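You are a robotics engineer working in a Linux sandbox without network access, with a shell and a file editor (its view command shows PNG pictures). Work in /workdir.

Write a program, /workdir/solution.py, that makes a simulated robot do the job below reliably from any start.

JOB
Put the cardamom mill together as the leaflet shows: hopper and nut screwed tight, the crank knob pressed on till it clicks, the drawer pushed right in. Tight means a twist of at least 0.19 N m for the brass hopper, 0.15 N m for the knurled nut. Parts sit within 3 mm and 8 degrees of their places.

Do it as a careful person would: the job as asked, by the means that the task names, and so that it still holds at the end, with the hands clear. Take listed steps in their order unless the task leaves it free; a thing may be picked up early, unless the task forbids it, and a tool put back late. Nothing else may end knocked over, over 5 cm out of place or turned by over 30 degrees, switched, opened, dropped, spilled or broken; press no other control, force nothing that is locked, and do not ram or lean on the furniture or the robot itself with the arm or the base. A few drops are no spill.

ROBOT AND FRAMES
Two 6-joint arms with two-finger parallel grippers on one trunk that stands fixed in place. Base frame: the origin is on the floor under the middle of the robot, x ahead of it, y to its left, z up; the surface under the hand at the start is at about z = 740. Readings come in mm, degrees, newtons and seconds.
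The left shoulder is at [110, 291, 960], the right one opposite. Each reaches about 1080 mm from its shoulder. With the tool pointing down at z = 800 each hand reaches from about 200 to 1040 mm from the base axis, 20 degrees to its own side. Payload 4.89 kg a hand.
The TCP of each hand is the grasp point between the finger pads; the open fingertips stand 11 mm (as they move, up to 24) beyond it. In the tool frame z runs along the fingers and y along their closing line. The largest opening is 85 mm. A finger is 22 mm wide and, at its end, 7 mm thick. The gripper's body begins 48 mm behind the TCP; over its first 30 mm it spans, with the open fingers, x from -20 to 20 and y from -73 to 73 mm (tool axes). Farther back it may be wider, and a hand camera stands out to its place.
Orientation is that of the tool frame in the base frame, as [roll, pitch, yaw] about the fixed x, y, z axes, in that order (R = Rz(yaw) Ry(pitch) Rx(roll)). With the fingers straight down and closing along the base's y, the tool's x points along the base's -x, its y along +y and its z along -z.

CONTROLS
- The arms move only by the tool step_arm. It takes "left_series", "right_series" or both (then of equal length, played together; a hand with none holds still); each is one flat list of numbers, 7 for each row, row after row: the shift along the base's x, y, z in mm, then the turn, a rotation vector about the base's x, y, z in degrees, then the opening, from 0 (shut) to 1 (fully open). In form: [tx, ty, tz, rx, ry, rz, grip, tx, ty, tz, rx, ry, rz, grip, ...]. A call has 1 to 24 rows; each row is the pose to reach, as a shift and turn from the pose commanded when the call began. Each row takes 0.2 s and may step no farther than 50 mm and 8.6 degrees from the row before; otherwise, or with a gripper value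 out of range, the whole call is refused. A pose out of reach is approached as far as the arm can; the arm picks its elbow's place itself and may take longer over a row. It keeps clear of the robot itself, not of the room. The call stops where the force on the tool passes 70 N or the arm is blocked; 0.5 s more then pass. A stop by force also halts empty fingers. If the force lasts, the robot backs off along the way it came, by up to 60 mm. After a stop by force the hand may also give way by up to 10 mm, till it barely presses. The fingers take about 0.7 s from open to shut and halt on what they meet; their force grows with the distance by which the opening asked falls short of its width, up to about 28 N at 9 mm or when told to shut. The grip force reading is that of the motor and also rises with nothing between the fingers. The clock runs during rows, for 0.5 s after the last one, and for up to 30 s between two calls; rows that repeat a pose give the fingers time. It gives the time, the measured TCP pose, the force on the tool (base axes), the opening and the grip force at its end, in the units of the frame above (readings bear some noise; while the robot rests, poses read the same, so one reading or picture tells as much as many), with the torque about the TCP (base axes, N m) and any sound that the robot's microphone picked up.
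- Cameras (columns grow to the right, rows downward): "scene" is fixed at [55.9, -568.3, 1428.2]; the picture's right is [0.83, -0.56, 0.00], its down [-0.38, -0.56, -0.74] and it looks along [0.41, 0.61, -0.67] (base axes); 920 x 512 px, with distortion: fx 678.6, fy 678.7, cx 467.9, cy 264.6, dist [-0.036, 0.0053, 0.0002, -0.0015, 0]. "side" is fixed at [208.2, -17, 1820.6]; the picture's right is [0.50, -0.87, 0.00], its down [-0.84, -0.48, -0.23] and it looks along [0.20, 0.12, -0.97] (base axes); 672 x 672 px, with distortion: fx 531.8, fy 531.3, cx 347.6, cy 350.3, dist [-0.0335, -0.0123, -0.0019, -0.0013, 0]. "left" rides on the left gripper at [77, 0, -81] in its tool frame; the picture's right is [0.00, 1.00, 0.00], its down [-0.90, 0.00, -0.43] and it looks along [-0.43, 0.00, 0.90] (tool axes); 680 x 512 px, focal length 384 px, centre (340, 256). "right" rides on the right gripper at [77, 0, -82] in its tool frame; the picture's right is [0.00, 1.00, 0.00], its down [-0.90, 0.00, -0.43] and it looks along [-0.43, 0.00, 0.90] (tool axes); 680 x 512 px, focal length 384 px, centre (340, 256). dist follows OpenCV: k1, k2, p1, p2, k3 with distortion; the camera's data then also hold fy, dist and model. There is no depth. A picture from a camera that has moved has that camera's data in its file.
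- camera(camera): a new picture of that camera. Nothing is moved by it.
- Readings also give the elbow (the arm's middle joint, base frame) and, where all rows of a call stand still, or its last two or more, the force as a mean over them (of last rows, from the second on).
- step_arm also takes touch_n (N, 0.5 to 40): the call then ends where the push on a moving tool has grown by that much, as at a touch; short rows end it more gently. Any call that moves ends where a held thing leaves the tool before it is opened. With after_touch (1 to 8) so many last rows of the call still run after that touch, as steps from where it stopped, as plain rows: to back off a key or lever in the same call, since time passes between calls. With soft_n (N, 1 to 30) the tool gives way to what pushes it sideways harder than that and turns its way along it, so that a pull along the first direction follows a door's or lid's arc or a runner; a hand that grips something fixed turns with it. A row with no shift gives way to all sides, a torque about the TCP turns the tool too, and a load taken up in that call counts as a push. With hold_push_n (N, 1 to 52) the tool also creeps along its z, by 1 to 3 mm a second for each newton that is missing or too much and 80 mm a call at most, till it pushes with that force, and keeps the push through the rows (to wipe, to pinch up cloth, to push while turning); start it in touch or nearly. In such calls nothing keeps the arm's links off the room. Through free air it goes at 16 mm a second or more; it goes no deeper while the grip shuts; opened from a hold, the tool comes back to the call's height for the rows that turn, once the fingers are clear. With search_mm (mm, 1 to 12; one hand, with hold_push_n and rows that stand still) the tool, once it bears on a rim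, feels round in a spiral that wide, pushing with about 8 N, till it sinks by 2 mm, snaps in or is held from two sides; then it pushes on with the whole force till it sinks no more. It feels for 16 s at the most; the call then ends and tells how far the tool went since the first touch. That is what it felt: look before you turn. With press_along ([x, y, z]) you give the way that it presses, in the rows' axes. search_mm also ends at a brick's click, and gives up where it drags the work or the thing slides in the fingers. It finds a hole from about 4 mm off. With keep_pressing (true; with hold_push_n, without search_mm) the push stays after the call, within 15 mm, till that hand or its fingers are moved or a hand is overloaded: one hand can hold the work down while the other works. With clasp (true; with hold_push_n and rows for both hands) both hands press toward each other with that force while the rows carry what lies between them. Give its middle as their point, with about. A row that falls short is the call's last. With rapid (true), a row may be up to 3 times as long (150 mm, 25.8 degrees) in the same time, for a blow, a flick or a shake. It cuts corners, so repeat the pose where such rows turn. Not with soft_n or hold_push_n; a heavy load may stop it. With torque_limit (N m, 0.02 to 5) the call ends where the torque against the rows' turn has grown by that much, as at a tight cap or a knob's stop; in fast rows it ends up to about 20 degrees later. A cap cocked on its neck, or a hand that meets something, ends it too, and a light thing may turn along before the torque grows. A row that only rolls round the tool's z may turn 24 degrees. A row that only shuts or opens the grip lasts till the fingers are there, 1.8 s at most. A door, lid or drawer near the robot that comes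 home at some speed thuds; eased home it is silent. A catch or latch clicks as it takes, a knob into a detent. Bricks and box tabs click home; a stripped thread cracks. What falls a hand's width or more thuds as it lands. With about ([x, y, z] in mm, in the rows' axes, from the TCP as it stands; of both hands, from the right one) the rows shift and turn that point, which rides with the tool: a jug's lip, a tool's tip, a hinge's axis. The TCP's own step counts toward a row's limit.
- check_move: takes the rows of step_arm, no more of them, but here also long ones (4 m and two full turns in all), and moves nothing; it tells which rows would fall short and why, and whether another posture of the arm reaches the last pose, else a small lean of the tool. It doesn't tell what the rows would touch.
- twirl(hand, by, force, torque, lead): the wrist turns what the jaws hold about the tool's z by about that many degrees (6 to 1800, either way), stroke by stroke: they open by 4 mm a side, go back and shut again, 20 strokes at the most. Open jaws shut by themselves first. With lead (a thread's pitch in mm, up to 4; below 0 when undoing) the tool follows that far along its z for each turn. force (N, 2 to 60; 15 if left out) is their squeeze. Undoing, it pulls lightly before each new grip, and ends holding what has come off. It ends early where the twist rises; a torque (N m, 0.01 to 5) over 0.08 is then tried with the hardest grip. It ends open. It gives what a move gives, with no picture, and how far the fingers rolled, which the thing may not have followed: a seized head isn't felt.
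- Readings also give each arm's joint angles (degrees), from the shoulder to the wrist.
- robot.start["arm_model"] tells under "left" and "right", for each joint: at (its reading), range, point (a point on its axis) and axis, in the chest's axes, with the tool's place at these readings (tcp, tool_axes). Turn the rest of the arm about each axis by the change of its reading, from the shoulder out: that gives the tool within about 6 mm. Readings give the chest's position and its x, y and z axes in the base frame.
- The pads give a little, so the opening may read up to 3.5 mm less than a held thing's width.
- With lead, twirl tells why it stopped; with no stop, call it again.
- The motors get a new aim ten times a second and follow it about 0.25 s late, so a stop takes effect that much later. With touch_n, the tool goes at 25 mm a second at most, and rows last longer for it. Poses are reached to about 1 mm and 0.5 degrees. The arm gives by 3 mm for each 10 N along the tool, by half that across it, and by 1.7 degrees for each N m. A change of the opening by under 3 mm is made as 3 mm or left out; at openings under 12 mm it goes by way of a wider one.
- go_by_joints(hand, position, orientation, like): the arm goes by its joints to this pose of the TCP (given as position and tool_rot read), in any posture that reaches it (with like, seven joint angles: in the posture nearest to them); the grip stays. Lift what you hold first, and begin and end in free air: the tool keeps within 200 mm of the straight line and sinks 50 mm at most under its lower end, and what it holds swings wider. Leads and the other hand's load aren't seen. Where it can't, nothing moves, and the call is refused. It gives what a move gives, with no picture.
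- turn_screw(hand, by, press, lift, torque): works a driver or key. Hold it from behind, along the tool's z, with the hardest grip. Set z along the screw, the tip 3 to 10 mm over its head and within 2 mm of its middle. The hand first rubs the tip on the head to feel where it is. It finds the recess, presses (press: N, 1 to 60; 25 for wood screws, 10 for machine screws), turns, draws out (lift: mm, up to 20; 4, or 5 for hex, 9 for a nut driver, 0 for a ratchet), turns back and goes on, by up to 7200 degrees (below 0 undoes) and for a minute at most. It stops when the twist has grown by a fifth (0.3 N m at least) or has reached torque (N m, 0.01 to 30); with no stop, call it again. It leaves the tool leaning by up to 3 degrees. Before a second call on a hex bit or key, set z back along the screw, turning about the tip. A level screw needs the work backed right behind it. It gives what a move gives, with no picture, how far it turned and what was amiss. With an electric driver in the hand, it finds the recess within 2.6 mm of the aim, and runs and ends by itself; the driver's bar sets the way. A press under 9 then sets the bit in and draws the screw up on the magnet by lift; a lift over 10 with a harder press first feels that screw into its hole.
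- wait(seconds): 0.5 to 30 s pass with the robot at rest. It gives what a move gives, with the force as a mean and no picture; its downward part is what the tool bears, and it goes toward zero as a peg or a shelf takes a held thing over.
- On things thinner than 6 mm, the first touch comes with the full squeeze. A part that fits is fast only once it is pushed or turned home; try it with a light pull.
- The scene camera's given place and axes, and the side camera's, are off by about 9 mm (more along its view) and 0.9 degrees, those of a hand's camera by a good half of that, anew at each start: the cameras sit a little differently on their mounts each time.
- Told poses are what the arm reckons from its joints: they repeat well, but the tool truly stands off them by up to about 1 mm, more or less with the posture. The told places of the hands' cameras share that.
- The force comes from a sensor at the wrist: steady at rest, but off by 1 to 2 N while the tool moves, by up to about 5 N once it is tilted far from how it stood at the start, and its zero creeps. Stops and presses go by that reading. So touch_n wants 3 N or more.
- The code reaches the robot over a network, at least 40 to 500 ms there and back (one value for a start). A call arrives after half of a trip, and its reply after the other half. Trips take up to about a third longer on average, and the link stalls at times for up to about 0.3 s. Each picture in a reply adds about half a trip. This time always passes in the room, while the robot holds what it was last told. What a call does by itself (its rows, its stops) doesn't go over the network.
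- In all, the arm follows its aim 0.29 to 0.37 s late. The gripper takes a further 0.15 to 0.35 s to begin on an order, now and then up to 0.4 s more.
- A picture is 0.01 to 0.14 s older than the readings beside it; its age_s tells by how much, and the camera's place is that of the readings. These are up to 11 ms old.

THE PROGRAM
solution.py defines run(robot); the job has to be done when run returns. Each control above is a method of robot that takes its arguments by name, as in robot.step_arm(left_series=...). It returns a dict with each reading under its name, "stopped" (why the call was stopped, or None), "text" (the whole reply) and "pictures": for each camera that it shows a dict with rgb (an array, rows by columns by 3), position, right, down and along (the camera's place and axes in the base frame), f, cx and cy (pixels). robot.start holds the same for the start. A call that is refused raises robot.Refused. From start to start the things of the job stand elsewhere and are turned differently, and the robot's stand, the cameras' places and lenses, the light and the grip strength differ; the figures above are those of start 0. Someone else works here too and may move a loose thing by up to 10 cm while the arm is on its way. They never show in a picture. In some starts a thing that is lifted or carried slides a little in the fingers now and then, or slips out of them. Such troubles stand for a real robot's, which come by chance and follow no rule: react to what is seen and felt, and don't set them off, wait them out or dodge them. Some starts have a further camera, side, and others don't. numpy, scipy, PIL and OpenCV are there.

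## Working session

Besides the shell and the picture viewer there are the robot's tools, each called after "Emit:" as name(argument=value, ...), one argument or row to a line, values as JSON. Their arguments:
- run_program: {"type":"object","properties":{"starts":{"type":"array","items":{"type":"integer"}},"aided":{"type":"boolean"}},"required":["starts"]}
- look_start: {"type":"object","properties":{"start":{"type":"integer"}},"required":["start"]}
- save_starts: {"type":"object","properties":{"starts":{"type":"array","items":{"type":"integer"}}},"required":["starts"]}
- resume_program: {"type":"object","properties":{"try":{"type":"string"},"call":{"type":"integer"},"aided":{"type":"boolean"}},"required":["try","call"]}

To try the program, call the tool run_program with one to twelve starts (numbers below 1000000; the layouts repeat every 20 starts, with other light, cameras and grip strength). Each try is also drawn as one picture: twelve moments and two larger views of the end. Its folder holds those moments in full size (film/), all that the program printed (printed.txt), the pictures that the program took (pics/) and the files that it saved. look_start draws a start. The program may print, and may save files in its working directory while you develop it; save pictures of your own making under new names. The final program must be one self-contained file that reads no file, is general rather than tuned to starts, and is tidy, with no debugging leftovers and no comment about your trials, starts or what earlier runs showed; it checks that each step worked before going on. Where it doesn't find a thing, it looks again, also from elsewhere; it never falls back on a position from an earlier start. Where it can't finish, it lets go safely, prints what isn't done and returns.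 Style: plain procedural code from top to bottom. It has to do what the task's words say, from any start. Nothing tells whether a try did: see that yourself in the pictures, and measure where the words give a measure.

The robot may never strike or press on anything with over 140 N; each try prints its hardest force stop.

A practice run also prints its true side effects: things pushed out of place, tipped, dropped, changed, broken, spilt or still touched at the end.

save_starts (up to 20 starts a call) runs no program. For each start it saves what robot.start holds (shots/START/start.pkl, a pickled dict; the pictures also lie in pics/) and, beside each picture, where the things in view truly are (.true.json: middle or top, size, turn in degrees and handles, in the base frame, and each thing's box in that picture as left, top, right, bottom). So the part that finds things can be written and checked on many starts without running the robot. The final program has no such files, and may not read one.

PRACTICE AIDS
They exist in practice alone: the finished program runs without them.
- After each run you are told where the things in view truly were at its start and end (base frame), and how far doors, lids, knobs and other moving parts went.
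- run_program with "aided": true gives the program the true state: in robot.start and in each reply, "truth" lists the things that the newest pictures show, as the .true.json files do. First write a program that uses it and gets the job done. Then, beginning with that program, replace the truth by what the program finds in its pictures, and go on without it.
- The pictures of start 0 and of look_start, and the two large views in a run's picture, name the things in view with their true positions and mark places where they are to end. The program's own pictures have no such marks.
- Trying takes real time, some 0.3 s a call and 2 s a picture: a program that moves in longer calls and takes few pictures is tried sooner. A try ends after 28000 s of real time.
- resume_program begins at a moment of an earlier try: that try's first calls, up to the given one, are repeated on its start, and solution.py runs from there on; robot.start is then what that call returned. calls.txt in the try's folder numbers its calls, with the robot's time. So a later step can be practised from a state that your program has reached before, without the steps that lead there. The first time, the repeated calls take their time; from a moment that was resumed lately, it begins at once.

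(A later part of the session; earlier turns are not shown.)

View /tmp/o.png

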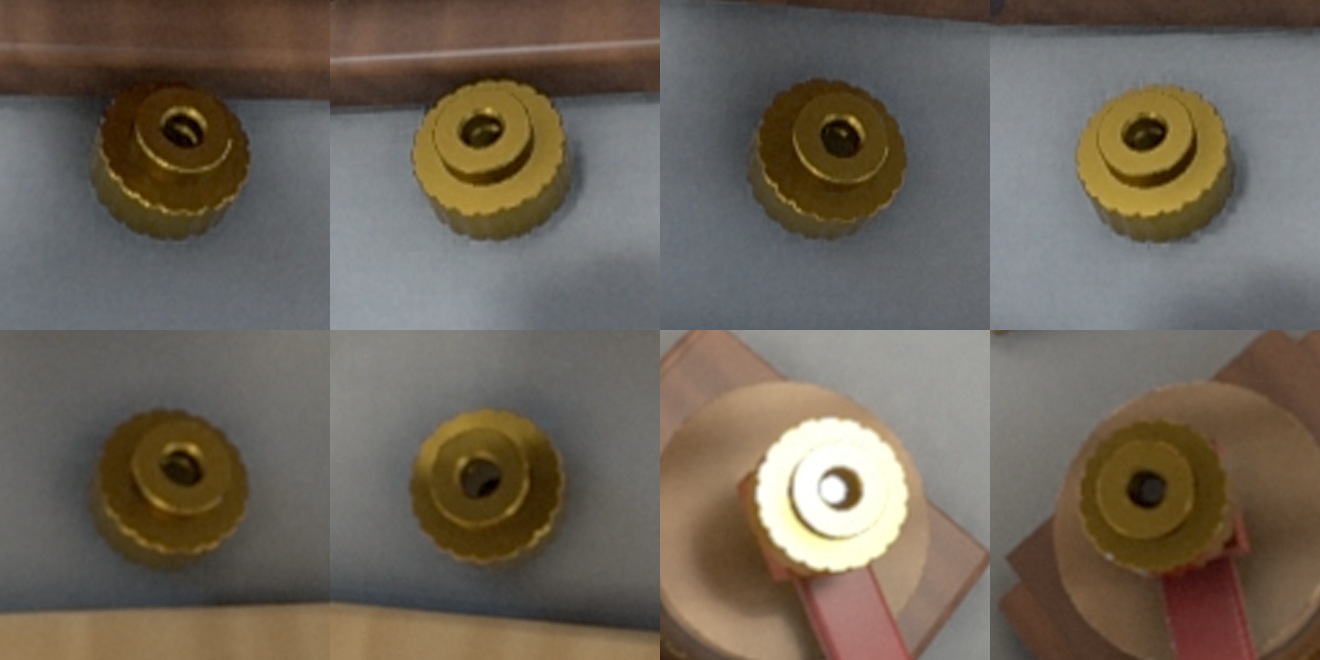

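```bash
cd /workdir && grep -E "search|close|nudge|other way|TROUBLE" runs/038_start228/log.txt | tail -42 | head -12 | cut -c1-200; echo; grep -E "(search|close|other way|flips) nut|nudge|TROUBLE nut|route nut" runs/038_start222/log.txt | cut -c1-200; echo;  grep -E "(search|close|other way) washer|nudge|TROUBLE washer|route washer|gripped washer" runs/038_start225/log.txt | cut -c1-200; echo; grep -E "(search|close|other way) washer|nudge|TROUBLE washer|route washer" runs/038_start227/log.txt | cut -c1-200; echo; grep -E "(search|close|other way|flips|route) nut|nudge|TROUBLE nut" runs/038_start22[14567]/log.txt | cut -c1-200 | sed 's/runs.038_start//'
```

```text
[631 v83 c173] close lid [460.97 401.36 749.33] yaw 8.8 tilt [-0.49 -0.12] 0.69 unlike 0.9
[667 v88 c186] close crank [ 521.9  -224.12  739.86] yaw 0.1 tilt [ 0.4  -0.15] 0.75 unlike 0.7
[672 v89 c188] close crank [ 522.01 -224.11  740.  ] yaw 0.2 tilt [ 0.34 -0.25] 0.76 unlike 1.1
[682 v89 c193] TROUBLE crank the crank was dropped for practice
[732 v101 c210] search crank [ 522.18 -206.01  750.98] yaw -26.0 tilt [  0.08 -15.03] 0.66 before 0.18 [0.41 0.41 0.4  0.32 0.24] [ 0.92 -0.02 -0.89]
[763 v103 c213] close crank [ 521.77 -206.06  751.77] yaw -26.0 tilt [  0.3  -14.94] 0.71 unlike 1.3
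[769 v104 c215] close crank [ 521.8  -206.01  751.82] yaw -25.9 tilt [  0.18 -15.42] 0.76 unlike 1.3
[804 v109 c227] close washer [364.53 -83.07 757.36] yaw 4.5 tilt [2.18 2.09] 0.72 unlike 0.8
[808 v110 c229] close washer [364.6  -83.03 757.64] yaw 8.2 tilt [ 1.77 -0.01] 0.77 unlike 1.5
[818 v110 c234] TROUBLE washer the washer was dropped for practice
[869 v122 c251] search washer [443.8  -28.4  740.26] yaw -1.3 tilt [-0.45 -0.11] 0.69 before 0.18 [0.37 0.36 0.06 0.01 0.01] [-0.    0.07  0.38]
[869 v122 c251] TROUBLE washer there is no way to take the washer as it lies

[71 v15 c20] flips nut [0.59 0.31]
[71 v15 c20] search nut [ 452.5  -143.53  749.61] yaw -8.9 tilt [-1.74 -0.39] 0.62 before 0.18 [0.27 0.26 0.15 0.09] [ 0.22 -0.92  0.03]
[889 v115 c242] flips nut [0.56 0.18]
[889 v115 c242] close nut [ 451.16 -143.35  750.61] yaw -5.6 tilt [2.29 0.4 ] 0.59 unlike 0.8
[889 v115 c242] route nut right True pick [ 451.46 -143.29  777.75    0.     -0.      5.38] place [536.17  24.86 941.7    0.    -0.    88.81] 0.0
[893 v116 c244] close nut [ 451.56 -143.56  750.16] yaw -5.5 tilt [0.95 1.07] 0.55 unlike 1.3
[904 v116 c249] TROUBLE nut the nut was dropped for practice
[956 v128 c266] flips nut [0.54 0.56]
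[956 v128 c266] search nut [503.51 -68.82 735.01] yaw -172.4 tilt [ 0.22 -1.91] 0.64 before 0.18 [0.16 0.16 0.11 0.02 0.02] [ 0.24 -0.56 -0.15]
[977 v130 c269] flips nut [0.42 0.39]
[977 v130 c269] close nut [502.47 -68.99 734.89] yaw -167.5 tilt [ 4.52 -1.9 ] 0.50 unlike 3.2
[977 v130 c269] TROUBLE nut there is no way to take the nut as it lies
[1031 v142 c285] flips nut [0.51 0.57]
[1031 v142 c285] search nut [503.67 -69.37 736.  ] yaw -178.6 tilt [0.21 1.17] 0.63 before 0.18 [0.15 0.14 0.14 0.03 0.02] [ 0.24 -0.51 -0.18]
[1052 v144 c288] flips nut [0.43 0.4 ]
[1052 v144 c288] close nut [502.52 -69.33 734.67] yaw 176.9 tilt [ 4.34 -0.46] 0.52 unlike 2.6
[1052 v144 c288] == nut nudge cpu 230
[1052 v144 c288] TROUBLE nut there is no way to take the nut as it lies
[1105 v156 c304] flips nut [0.54 0.56]
[1105 v156 c304] search nut [503.72 -68.82 734.94] yaw -178.7 tilt [-0.46 -1.92] 0.64 before 0.18 [0.25 0.23 0.21 0.07] [ 0.25 -0.98 -0.19]
[1105 v156 c304] == nut nudge cpu 238
[1105 v156 c304] TROUBLE nut there is no way to take the nut as it lies
[1164 v168 c320] flips nut [0.54 0.59]
[1164 v168 c320] search nut [503.74 -69.3  736.  ] yaw -175.8 tilt [-0.51  0.52] 0.65 before 0.18 [0.24 0.23 0.22 0.06 0.01] [ 0.24 -0.81 -0.16]
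[1187 v170 c323] flips nut [0.37 0.14]
[1187 v170 c323] close nut [503.71 -69.83 736.11] yaw -175.9 tilt [-0.89 -1.32] 0.43 unlike 1.7
[1187 v170 c323] route nut right True pick [503.59 -70.   766.26   0.    -0.    69.59] place [536.17  24.86 944.7    0.    -0.    88.81] 0.25
[1193 v171 c325] close nut [503.74 -69.89 735.97] yaw -177.9 tilt [-0.97 -0.76] 0.08 unlike 1.2
[1193 v171 c325] TROUBLE nut the nut isn't where it was
[1246 v183 c342] flips nut [0.48 0.49]
[1246 v183 c342] search nut [603.13 -62.76 755.21] yaw 3.9 tilt [1.14 1.6 ] 0.56 before 0.18 [0.24 0.23 0.15 0.04 0.01] [ 0.27 -1.04 -0.46]
[1284 v185 c345] flips nut [0.37 0.26]
[1284 v185 c345] close nut [602.77 -61.8  754.3 ] yaw 2.9 tilt [ 1.41 -3.65] 0.44 unlike 1.8
[1284 v185 c345] route nut right False pick [607.09 -72.97 766.97  33.65  13.03 106.72] place [ 565.66 -210.73  775.62   43.3    25.    -39.2 ] 0.25
[1302 v186 c347] close nut [602.89 -61.58 754.17] yaw 3.0 tilt [ 0.71 -3.23] 0.49 unlike 1.9
[1339 v188 c359] flips nut [0.48 0.21]
[1339 v188 c359] close nut [ 560.71 -201.53  762.18] yaw -151.5 tilt [-27.79  50.09] 0.51 unlike 1.2
[1339 v188 c359] route nut right False pick [ 550.   -182.22  777.9   -27.56  -15.29  -85.36] place [ 562.15 -216.12  771.66   51.96   30.    -30.23] 0.0
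[1351 v189 c362] close nut [ 560.73 -201.53  762.19] yaw -151.5 tilt [-27.85  50.05] 0.69 unlike 1.7
[1379 v191 c372] flips nut [0.52 0.26]
[1379 v191 c372] close nut [ 553.18 -201.96  749.69] yaw -130.2 tilt [1.65 0.6 ] 0.55 unlike 0.2
[1379 v191 c372] route nut right True pick [ 553.4  -201.89  776.83    0.     -0.     40.34] place [536.17  24.86 941.7    0.    -0.    88.81] 0.0
[1384 v192 c374] close nut [ 553.   -202.15  749.85] yaw -127.6 tilt [2.4  1.31] 0.59 unlike 2.1

[82 v15 c20] search washer [ 414.65 -232.9   757.19] yaw -6.2 tilt [-3.97 -0.85] 0.70 before 0.18 [0.38 0.38] [-0.01  0.07  0.36]
[933 v106 c219] close washer [ 414.61 -233.32  757.89] yaw -5.5 tilt [-0.02  3.26] 0.60 unlike 1.1
[933 v106 c219] route washer right True pick [ 414.6  -233.21  780.34    0.     -0.      1.21] place [532.93 -38.24 932.64   0.    -0.   -11.17] 0.0
[940 v107 c221] close washer [ 414.62 -233.23  757.94] yaw -9.4 tilt [0.3  1.93] 0.60 unlike 1.9
[946 v107 c223] gripped washer 22.0 off [-0.24 -0.36 -0.  ] F [-0.3  0.5  1.6]
[952 v107 c226] TROUBLE washer the washer was dropped for practice
[1014 v119 c243] search washer [ 445.29 -211.46  750.06] yaw -65.7 tilt [-0.53 -2.63] 0.76 before 0.18 [ 0.41  0.41 -0.   -0.   -0.  ] [-0.    0.06  0.3 ]
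[1035 v121 c246] close washer [ 445.54 -212.19  749.2 ] yaw -67.6 tilt [-4.84  1.27] 0.66 unlike 2.6
[1035 v121 c246] route washer right True pick [ 445.37 -212.15  773.65    0.     -0.     11.9 ] place [532.93 -38.24 934.64   0.    -0.     3.83] 1.0
[1042 v122 c248] close washer [ 445.49 -212.    749.23] yaw -60.3 tilt [ 0.83 -2.57] 0.73 unlike 2.5
[1048 v122 c250] gripped washer 21.6 off [ 0.52 -0.06 -0.31] F [-0.2 -0.2  2.6]
[1052 v122 c252] TROUBLE washer the washer slipped out
[1114 v134 c269] search washer [ 445.03 -212.06  749.17] yaw -2.0 tilt [-3.2  -0.08] 0.78 before 0.18 [0.44 0.43 0.03 0.01 0.01] [-0.01  0.07  0.28]
[1114 v134 c269] TROUBLE washer there is no way to take the washer as it lies
[1181 v146 c285] search washer [ 444.95 -211.75  749.54] yaw 0.2 tilt [-1.92 -1.32] 0.77 before 0.18 [0.43 0.43 0.05 0.01 0.01] [-0.    0.07  0.34]
[1199 v148 c288] close washer [ 444.66 -212.41  749.73] yaw 8.4 tilt [0.13 1.98] 0.77 unlike 0.8
[1199 v148 c288] route washer right True pick [ 444.67 -212.34  774.19    0.     -0.     12.9 ] place [532.93 -38.24 934.64   0.    -0.   -11.17] 1.0
[1204 v149 c290] close washer [ 444.67 -212.31  749.65] yaw 5.5 tilt [0.18 0.87] 0.71 unlike 2.1
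[1210 v149 c292] gripped washer 20.4 off [-0.15  0.03 -0.3 ] F [-0.9  0.6  1.1]
[1215 v149 c294] TROUBLE washer the washer slipped out
[1278 v161 c311] search washer [ 538.33 -155.41  739.7 ] yaw -1.6 tilt [ 3.22 -1.27] 0.66 before 0.18 [0.32 0.32 0.02 0.02 0.01] [ 0.01  0.08 -0.1 ]
[1278 v161 c311] == washer nudge cpu 220
[1304 v161 c315] nudged [ 0.06  1.06 -0.25] [-0.4  0.4  0.4]
[1306 v161 c316] TROUBLE washer there is no way to take the washer as it lies
[1368 v173 c333] search washer [ 503.2  -154.33  739.71] yaw 0.2 tilt [ 0.03 -0.48] 0.71 before 0.18 [0.38 0.38 0.02 0.01 0.01] [-0.01  0.08  0.15]
[1388 v175 c336] close washer [ 503.13 -154.42  738.93] yaw -0.9 tilt [-0.13 -1.78] 0.67 unlike 2.0
[1388 v175 c336] == washer nudge cpu 230
[1400 v175 c339] nudged [-0.32  0.    0.27] [-1.4 -0.2  1.4]
[1402 v175 c340] TROUBLE washer there is no way to take the washer as it lies
[1464 v187 c357] search washer [ 467.11 -155.22  739.64] yaw 0.3 tilt [-0.35  1.25] 0.74 before 0.18 [0.4  0.4  0.01 0.   0.  ] [-0.01  0.07  0.29]
[1484 v189 c360] close washer [ 467.35 -155.41  739.17] yaw 3.0 tilt [-1.   -1.77] 0.61 unlike 2.6
[1484 v189 c360] route washer right True pick [ 467.32 -155.47  763.63    0.     -0.     45.96] place [532.93 -38.24 934.64   0.    -0.     3.83] 1.0
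[1490 v190 c362] close washer [ 467.27 -155.3   739.02] yaw 2.3 tilt [-0.78 -1.61] 0.66 unlike 2.7
[1496 v190 c364] gripped washer 21.6 off [-0.08 -0.25 -0.62] F [-1.3  0.1  1.4]
[1497 v190 c365] TROUBLE washer the washer slipped out
[1560 v202 c382] search washer [ 467.38 -155.02  739.43] yaw 4.8 tilt [ 1.12 -1.99] 0.74 before 0.18 [0.4  0.4  0.02 0.02 0.01] [-0.01  0.07  0.28]
[1560 v202 c382] == washer nudge cpu 247
[1584 v202 c386] nudged [13.54 -5.55  0.4 ] [-1.3 -0.2  0.5]
[1586 v202 c387] TROUBLE washer there is no way to take the washer as it lies
[1647 v214 c404] search washer [ 443.71 -147.84  739.53] yaw 1.9 tilt [-1.6  1.1] 0.76 before 0.18 [0.42 0.41 0.02 0.   0.  ] [-0.02  0.07  0.43]
[1668 v216 c407] close washer [ 443.51 -148.06  739.39] yaw 1.9 tilt [2.27 1.76] 0.70 unlike 0.9
[1668 v216 c407] route washer right True pick [ 443.59 -148.    763.84    0.     -0.     13.13] place [532.93 -38.24 934.64   0.    -0.     3.83] 1.0
[1674 v217 c409] close washer [ 443.63 -148.    739.34] yaw 2.7 tilt [1.41 0.65] 0.59 unlike 1.6
[1680 v217 c411] gripped washer 20.4 off [ 0.03  0.11 -0.11] F [-1.1 -0.2  0.5]

[77 v15 c20] search washer [ 464.73 -182.09  759.  ] yaw -2.3 tilt [-0.85 -3.06] 0.64 before 0.18 [0.33 0.33] [-0.    0.03  0.28]
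[767 v91 c191] close washer [ 464.5  -182.6   758.59] yaw -6.8 tilt [-0.41  3.06] 0.70 unlike 1.1
[767 v91 c191] route washer right True pick [ 464.48 -182.5   781.04    0.     -0.     -5.64] place [569.42   9.46 932.9    0.    -0.   -13.53] 0.0
[773 v92 c193] close washer [ 464.44 -182.58  758.52] yaw -9.7 tilt [0.61 2.24] 0.67 unlike 1.7
[784 v92 c198] TROUBLE washer the washer was dropped for practice
[841 v104 c215] search washer [ 449.14 -115.11  740.27] yaw -1.1 tilt [-2.69  1.3 ] 0.75 before 0.18 [0.41 0.4  0.01 0.   0.  ] [-0.01  0.05  0.47]
[856 v106 c217] close washer [ 448.89 -115.43  738.95] yaw -2.4 tilt [ 0.48 -0.41] 0.84 unlike 0.5
[856 v106 c217] TROUBLE washer there is no way to take the washer as it lies
[914 v118 c233] search washer [ 449.04 -115.39  740.7 ] yaw 0.0 tilt [-0.92  3.73] 0.73 before 0.18 [0.4  0.39 0.02 0.02 0.02] [-0.01  0.05  0.39]
[929 v120 c235] close washer [ 448.81 -115.11  739.27] yaw -2.0 tilt [-0.33 -0.97] 0.79 unlike 0.8
[929 v120 c235] route washer left True pick [ 448.8  -115.14  763.73    0.     -0.    -49.68] place [569.42   9.46 934.9    0.    -0.    -2.95] 1.0
[935 v121 c237] close washer [ 448.9  -115.38  739.08] yaw -1.8 tilt [-0.16 -0.73] 0.83 unlike 1.2

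221/log.txt:[73 v15 c20] flips nut [0.73 0.38]
221/log.txt:[73 v15 c20] search nut [ 411.8  -141.74  749.94] yaw -51.6 tilt [-0.56 -0.64] 0.76 before 0.18 [0.34 0.32 0.19] [ 0.21 -0.97  0.22]
221/log.txt:[1420 v154 c418] flips nut [0.7  0.34]
221/log.txt:[1420 v154 c418] close nut [ 411.44 -142.3   750.28] yaw -51.3 tilt [0.27 0.86] 0.73 unlike 0.5
221/log.txt:[1420 v154 c418] route nut right True pick [ 411.48 -142.18  777.43    0.     -0.    -12.21] place [484.29  44.19 941.73   0.    -0.    84.73] 0.0
221/log.txt:[1424 v155 c420] close nut [ 411.46 -142.3   750.13] yaw -51.5 tilt [0.13 1.04] 0.65 unlike 1.2
221/log.txt:[1433 v155 c424] TROUBLE nut the nut slipped out
221/log.txt:[1487 v167 c441] flips nut [0.42 0.33]
221/log.txt:[1487 v167 c441] search nut [ 381.4  -141.49  748.06] yaw 3.6 tilt [7.51 5.34] 0.51 before 0.18 [0.18 0.17 0.16 0.11] [ 0.36 -1.19 -0.51]
221/log.txt:[1504 v169 c444] flips nut [0.31 0.17]
221/log.txt:[1504 v169 c444] close nut [ 381.8  -142.93  748.12] yaw 10.9 tilt [ 5.09 10.33] 0.40 unlike 2.3
221/log.txt:[1504 v169 c444] route nut right True pick [ 384.47 -137.5   777.66  -10.4     5.12  -83.73] place [484.29  44.19 944.73   0.    -0.    77.04] 0.25
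221/log.txt:[1509 v170 c446] close nut [ 382.2  -142.93  748.08] yaw 10.0 tilt [ 3.03 10.24] 0.33 unlike 2.5
221/log.txt:[1509 v170 c446] TROUBLE nut the nut isn't where it was
221/log.txt:[1564 v182 c463] flips nut [0.47 0.51]
221/log.txt:[1564 v182 c463] search nut [ 383.49 -146.56  768.46] yaw -51.8 tilt [-3.88 32.97] 0.58 before 0.20 [0.2  0.15 0.13] [ 0.32 -1.11 -0.38]
221/log.txt:[1607 v184 c466] flips nut [0.44 0.34]
221/log.txt:[1607 v184 c466] close nut [ 384.06 -147.27  768.89] yaw -49.0 tilt [-5.8  34.19] 0.51 unlike 1.9
221/log.txt:[1607 v184 c466] route nut right False pick [ 386.73 -140.11  783.81  -13.38    9.41   60.83] place [ 376.31 -154.68  777.6   -34.64  -20.   -106.1 ] 0.0
221/log.txt:[1638 v185 c468] close nut [ 384.09 -147.28  768.8 ] yaw -48.0 tilt [-6.08 34.83] 0.44 unlike 1.5
221/log.txt:[1674 v187 c480] flips nut [0.67 0.25]
221/log.txt:[1674 v187 c480] close nut [ 381.33 -162.27  762.54] yaw -152.4 tilt [ 28.82 -49.47] 0.70 unlike 4.9
221/log.txt:[1674 v187 c480] route nut right False pick [ 393.13 -182.53  776.43   36.52   21.28  133.87] place [ 394.82 -175.4   772.87   25.     43.3   -21.93] 0.0
221/log.txt:[1681 v188 c482] close nut [ 381.22 -162.27  762.43] yaw -152.2 tilt [ 28.88 -49.45] 0.59 unlike 4.8
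221/log.txt:[1690 v188 c486] TROUBLE nut the nut slipped out
221/log.txt:[1746 v200 c503] flips nut [0.35 0.28]
221/log.txt:[1746 v200 c503] flips nut [0.51 0.26]
221/log.txt:[1746 v200 c503] other way nut 0.40 0.54 [ 357.28 -157.85  761.86] yaw 18.5 tilt [-21.68  53.04]
221/log.txt:[1746 v200 c503] search nut [ 357.28 -157.85  761.86] yaw 18.5 tilt [-21.68  53.04] 0.54 before 0.18 [0.11 0.07 0.06 0.02 0.01] [ 0.34 -1.11 -0.5 ]
221/log.txt:[1781 v202 c506] flips nut [0.55 0.22]
221/log.txt:[1781 v202 c506] close nut [ 357.27 -158.37  761.75] yaw 27.7 tilt [-22.16  52.84] 0.58 unlike 2.7
221/log.txt:[1781 v202 c506] route nut right False pick [ 348.92 -138.46  783.54  -18.36   -7.7  -104.67] place [ 333.76 -158.    771.63   -0.     70.     -4.84] 1.2
221/log.txt:[1786 v203 c508] close nut [ 357.32 -158.29  761.95] yaw 11.5 tilt [-22.14  52.85] 0.70 unlike 2.9
221/log.txt:[1815 v205 c518] flips nut [0.62 0.3 ]
221/log.txt:[1815 v205 c518] close nut [ 311.52 -159.44  750.05] yaw -176.3 tilt [-0.54  0.73] 0.65 unlike 0.6
221/log.txt:[1815 v205 c518] route nut right True pick [ 311.44 -159.35  777.2     0.     -0.      9.4 ] place [484.29  44.19 941.73   0.    -0.    84.73] 0.0
221/log.txt:[1820 v206 c520] close nut [ 311.34 -159.57  750.16] yaw 178.8 tilt [0.2  1.37] 0.68 unlike 2.1
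224/log.txt:[73 v15 c21] flips nut [0.73 0.37]
224/log.txt:[73 v15 c21] search nut [ 434.28 -214.24  750.73] yaw 0.0 tilt [-0.98 -2.  ] 0.76 before 0.18 [0.35 0.35 0.17] [ 0.27 -1.06  0.  ]
224/log.txt:[849 v112 c226] flips nut [0.64 0.31]
224/log.txt:[849 v112 c226] close nut [ 434.35 -215.    750.44] yaw 1.7 tilt [-0.91  0.19] 0.67 unlike 0.8
224/log.txt:[849 v112 c226] route nut right True pick [ 434.23 -214.97  777.6     0.     -0.     -8.76] place [492.49  -3.13 942.03   0.    -0.    88.94] 0.0
224/log.txt:[854 v113 c228] close nut [ 434.21 -215.29  750.67] yaw 1.4 tilt [-0.16  1.11] 0.70 unlike 0.9
224/log.txt:[864 v113 c233] TROUBLE nut the nut was dropped for practice
224/log.txt:[918 v125 c250] flips nut [0.52 0.55]
224/log.txt:[918 v125 c250] search nut [ 384.84 -181.04  753.87] yaw 169.2 tilt [24.61 19.38] 0.63 before 0.18 [0.21 0.19 0.18 0.08 0.07] [ 0.36 -1.18 -0.7 ]
224/log.txt:[941 v127 c253] flips nut [0.48 0.49]
224/log.txt:[941 v127 c253] close nut [ 392.55 -174.65  769.97] yaw 171.4 tilt [-21.17 -16.41] 0.56 unlike 1.7
224/log.txt:[941 v127 c253] route nut right False pick [ 386.85 -179.07  783.76    7.43   -9.59   23.27] place [ 462.16 -248.13  775.61   43.3    25.    -33.28] 0.0
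224/log.txt:[969 v128 c255] close nut [ 392.66 -174.61  769.91] yaw 174.3 tilt [-21.92 -16.73] 0.52 unlike 2.1
224/log.txt:[999 v130 c265] flips nut [0.7  0.28]
224/log.txt:[999 v130 c265] close nut [ 457.02 -240.08  762.55] yaw 29.9 tilt [-28.01  49.98] 0.73 unlike 4.6
224/log.txt:[999 v130 c265] route nut right False pick [ 445.75 -219.98  777.1   -35.45  -19.87  -91.65] place [ 465.4  -252.82  772.87   43.3    25.    -32.88] 0.0
224/log.txt:[1005 v131 c267] close nut [ 457.18 -240.08  762.27] yaw 29.3 tilt [-28.25  49.85] 0.72 unlike 4.6
224/log.txt:[1032 v133 c277] flips nut [0.66 0.35]
224/log.txt:[1032 v133 c277] close nut [ 457.27 -240.53  749.92] yaw -14.5 tilt [0.39 0.67] 0.69 unlike 1.0
224/log.txt:[1032 v133 c277] route nut right True pick [ 457.32 -240.44  777.07    0.     -0.      9.07] place [492.49  -3.13 942.03   0.    -0.    88.94] 0.0
224/log.txt:[1036 v134 c279] close nut [ 457.35 -240.41  750.17] yaw -14.1 tilt [-0.16  0.35] 0.69 unlike 1.0
225/log.txt:[82 v15 c20] flips nut [0.69 0.35]
225/log.txt:[82 v15 c20] search nut [ 489.73 -232.63  749.75] yaw 0.9 tilt [-0.59 -1.68] 0.72 before 0.18 [0.35 0.34 0.2  0.06] [ 0.27 -1.01 -0.23]
225/log.txt:[1278 v161 c311] == washer nudge cpu 220
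225/log.txt:[1304 v161 c315] nudged [ 0.06  1.06 -0.25] [-0.4  0.4  0.4]
225/log.txt:[1388 v175 c336] == washer nudge cpu 230
225/log.txt:[1400 v175 c339] nudged [-0.32  0.    0.27] [-1.4 -0.2  1.4]
225/log.txt:[1560 v202 c382] == washer nudge cpu 247
225/log.txt:[1584 v202 c386] nudged [13.54 -5.55  0.4 ] [-1.3 -0.2  0.5]
225/log.txt:[1710 v222 c421] flips nut [0.55 0.24]
225/log.txt:[1710 v222 c421] close nut [ 489.79 -233.02  749.54] yaw -5.2 tilt [-0.65 -0.22] 0.58 unlike 1.3
225/log.txt:[1710 v222 c421] route nut right True pick [ 489.71 -233.05  776.69    0.     -0.      2.88] place [533.18 -38.19 941.35   0.    -0.    78.83] 0.0
225/log.txt:[1716 v223 c423] close nut [ 489.77 -233.1   749.63] yaw -7.1 tilt [-0.48  0.28] 0.63 unlike 1.4
225/log.txt:[1728 v223 c428] TROUBLE nut the nut was dropped for practice
225/log.txt:[1789 v235 c445] flips nut [0.68 0.37]
225/log.txt:[1789 v235 c445] search nut [ 496.63 -237.29  749.76] yaw -1.1 tilt [-1.84 -2.53] 0.71 before 0.18 [0.34 0.33 0.2  0.14 0.06] [ 0.27 -1.01 -0.18]
225/log.txt:[1809 v237 c448] flips nut [0.59 0.29]
225/log.txt:[1809 v237 c448] close nut [ 496.17 -238.18  749.65] yaw -7.3 tilt [0.97 1.3 ] 0.62 unlike 1.1
225/log.txt:[1809 v237 c448] route nut right True pick [ 496.29 -238.01  776.8     0.     -0.      1.54] place [533.18 -38.19 941.35   0.    -0.    78.83] 0.0
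225/log.txt:[1814 v238 c450] close nut [ 496.27 -238.06  749.68] yaw -8.0 tilt [0.39 0.89] 0.61 unlike 1.2
226/log.txt:[77 v15 c20] flips nut [0.73 0.33]
226/log.txt:[77 v15 c20] search nut [ 511.74 -213.35  750.35] yaw -1.7 tilt [ 0.   -1.97] 0.76 before 0.18 [0.36 0.36 0.2 ] [ 0.25 -1.01 -0.43]
226/log.txt:[952 v115 c243] flips nut [0.63 0.29]
226/log.txt:[952 v115 c243] close nut [ 511.77 -214.25  749.33] yaw -0.4 tilt [0.79 1.12] 0.66 unlike 1.2
226/log.txt:[952 v115 c243] route nut right True pick [ 511.87 -214.11  776.48    0.     -0.      5.74] place [604.87 -49.79 941.92   0.    -0.    82.54] 0.0
226/log.txt:[957 v116 c245] close nut [ 511.78 -214.1   749.51] yaw 1.6 tilt [0.33 0.71] 0.59 unlike 1.3
226/log.txt:[968 v116 c250] TROUBLE nut the nut was dropped for practice
226/log.txt:[1025 v128 c267] flips nut [0.31 0.2 ]
226/log.txt:[1025 v128 c267] flips nut [0.55 0.33]
226/log.txt:[1025 v128 c267] other way nut 0.40 0.58 [ 549.41 -138.56  747.86] yaw 73.8 tilt [ 1.25 50.5 ]
226/log.txt:[1025 v128 c267] search nut [ 549.41 -138.56  747.86] yaw 73.8 tilt [ 1.25 50.5 ] 0.58 before 0.21 [0.12 0.11 0.07 0.06 0.01] [ 0.33 -1.1  -0.82]
226/log.txt:[1068 v130 c270] flips nut [0.67 0.45]
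226/log.txt:[1068 v130 c270] close nut [ 549.26 -138.84  748.12] yaw 73.9 tilt [ 0.76 50.51] 0.70 unlike 1.3
226/log.txt:[1068 v130 c270] route nut right False pick [ 549.44 -126.73  774.28    8.17   -0.12 -104.9 ] place [ 429.34 -176.    773.02    0.     70.     -3.54] 0.25
226/log.txt:[1079 v131 c273] close nut [ 549.31 -138.66  747.68] yaw 70.8 tilt [ 0.69 50.68] 0.66 unlike 1.3
226/log.txt:[1108 v133 c283] flips nut [0.59 0.29]
226/log.txt:[1108 v133 c283] close nut [ 413.04 -176.58  749.67] yaw 170.5 tilt [0.31 0.51] 0.62 unlike 0.9
226/log.txt:[1108 v133 c283] route nut right True pick [ 413.08 -176.51  776.82    0.     -0.    -10.89] place [604.87 -49.79 941.92   0.    -0.    82.54] 0.0
226/log.txt:[1113 v134 c285] close nut [ 413.1  -176.63  749.36] yaw 161.1 tilt [0.32 0.74] 0.64 unlike 1.9
227/log.txt:[77 v15 c20] flips nut [0.63 0.32]
227/log.txt:[77 v15 c20] search nut [ 555.76 -215.99  750.23] yaw 128.9 tilt [-0.73  0.24] 0.66 before 0.18 [0.28 0.28 0.16] [ 0.29 -1.09 -0.54]
227/log.txt:[974 v126 c250] flips nut [0.61 0.3 ]
227/log.txt:[974 v126 c250] close nut [ 555.55 -215.99  750.24] yaw 127.9 tilt [0.05 0.6 ] 0.64 unlike 1.1
227/log.txt:[974 v126 c250] route nut right True pick [ 555.56 -215.91  777.39    0.     -0.     15.  ] place [569.93   8.67 941.66   0.    -0.    76.55] 0.0
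227/log.txt:[980 v127 c252] close nut [ 555.56 -216.12  749.93] yaw 128.2 tilt [0.29 0.86] 0.66 unlike 1.5
227/log.txt:[992 v127 c257] TROUBLE nut the nut was dropped for practice
227/log.txt:[1049 v139 c274] flips nut [0.63 0.34]
227/log.txt:[1049 v139 c274] search nut [ 547.99 -152.65  749.5 ] yaw 2.8 tilt [ 1.29 -1.66] 0.66 before 0.18 [0.3  0.3  0.19 0.1 ] [ 0.28 -1.04 -0.38]
227/log.txt:[1072 v141 c277] flips nut [0.6 0.2]
227/log.txt:[1072 v141 c277] close nut [ 547.75 -153.14  750.31] yaw 3.3 tilt [2.08 0.03] 0.63 unlike 0.6
227/log.txt:[1072 v141 c277] route nut right True pick [ 548.03 -153.14  777.46    0.     -0.      3.58] place [569.93   8.67 941.66   0.    -0.    76.55] 0.0
227/log.txt:[1077 v142 c279] close nut [ 547.93 -153.34  750.25] yaw 5.1 tilt [0.95 1.12] 0.63 unlike 1.1
```

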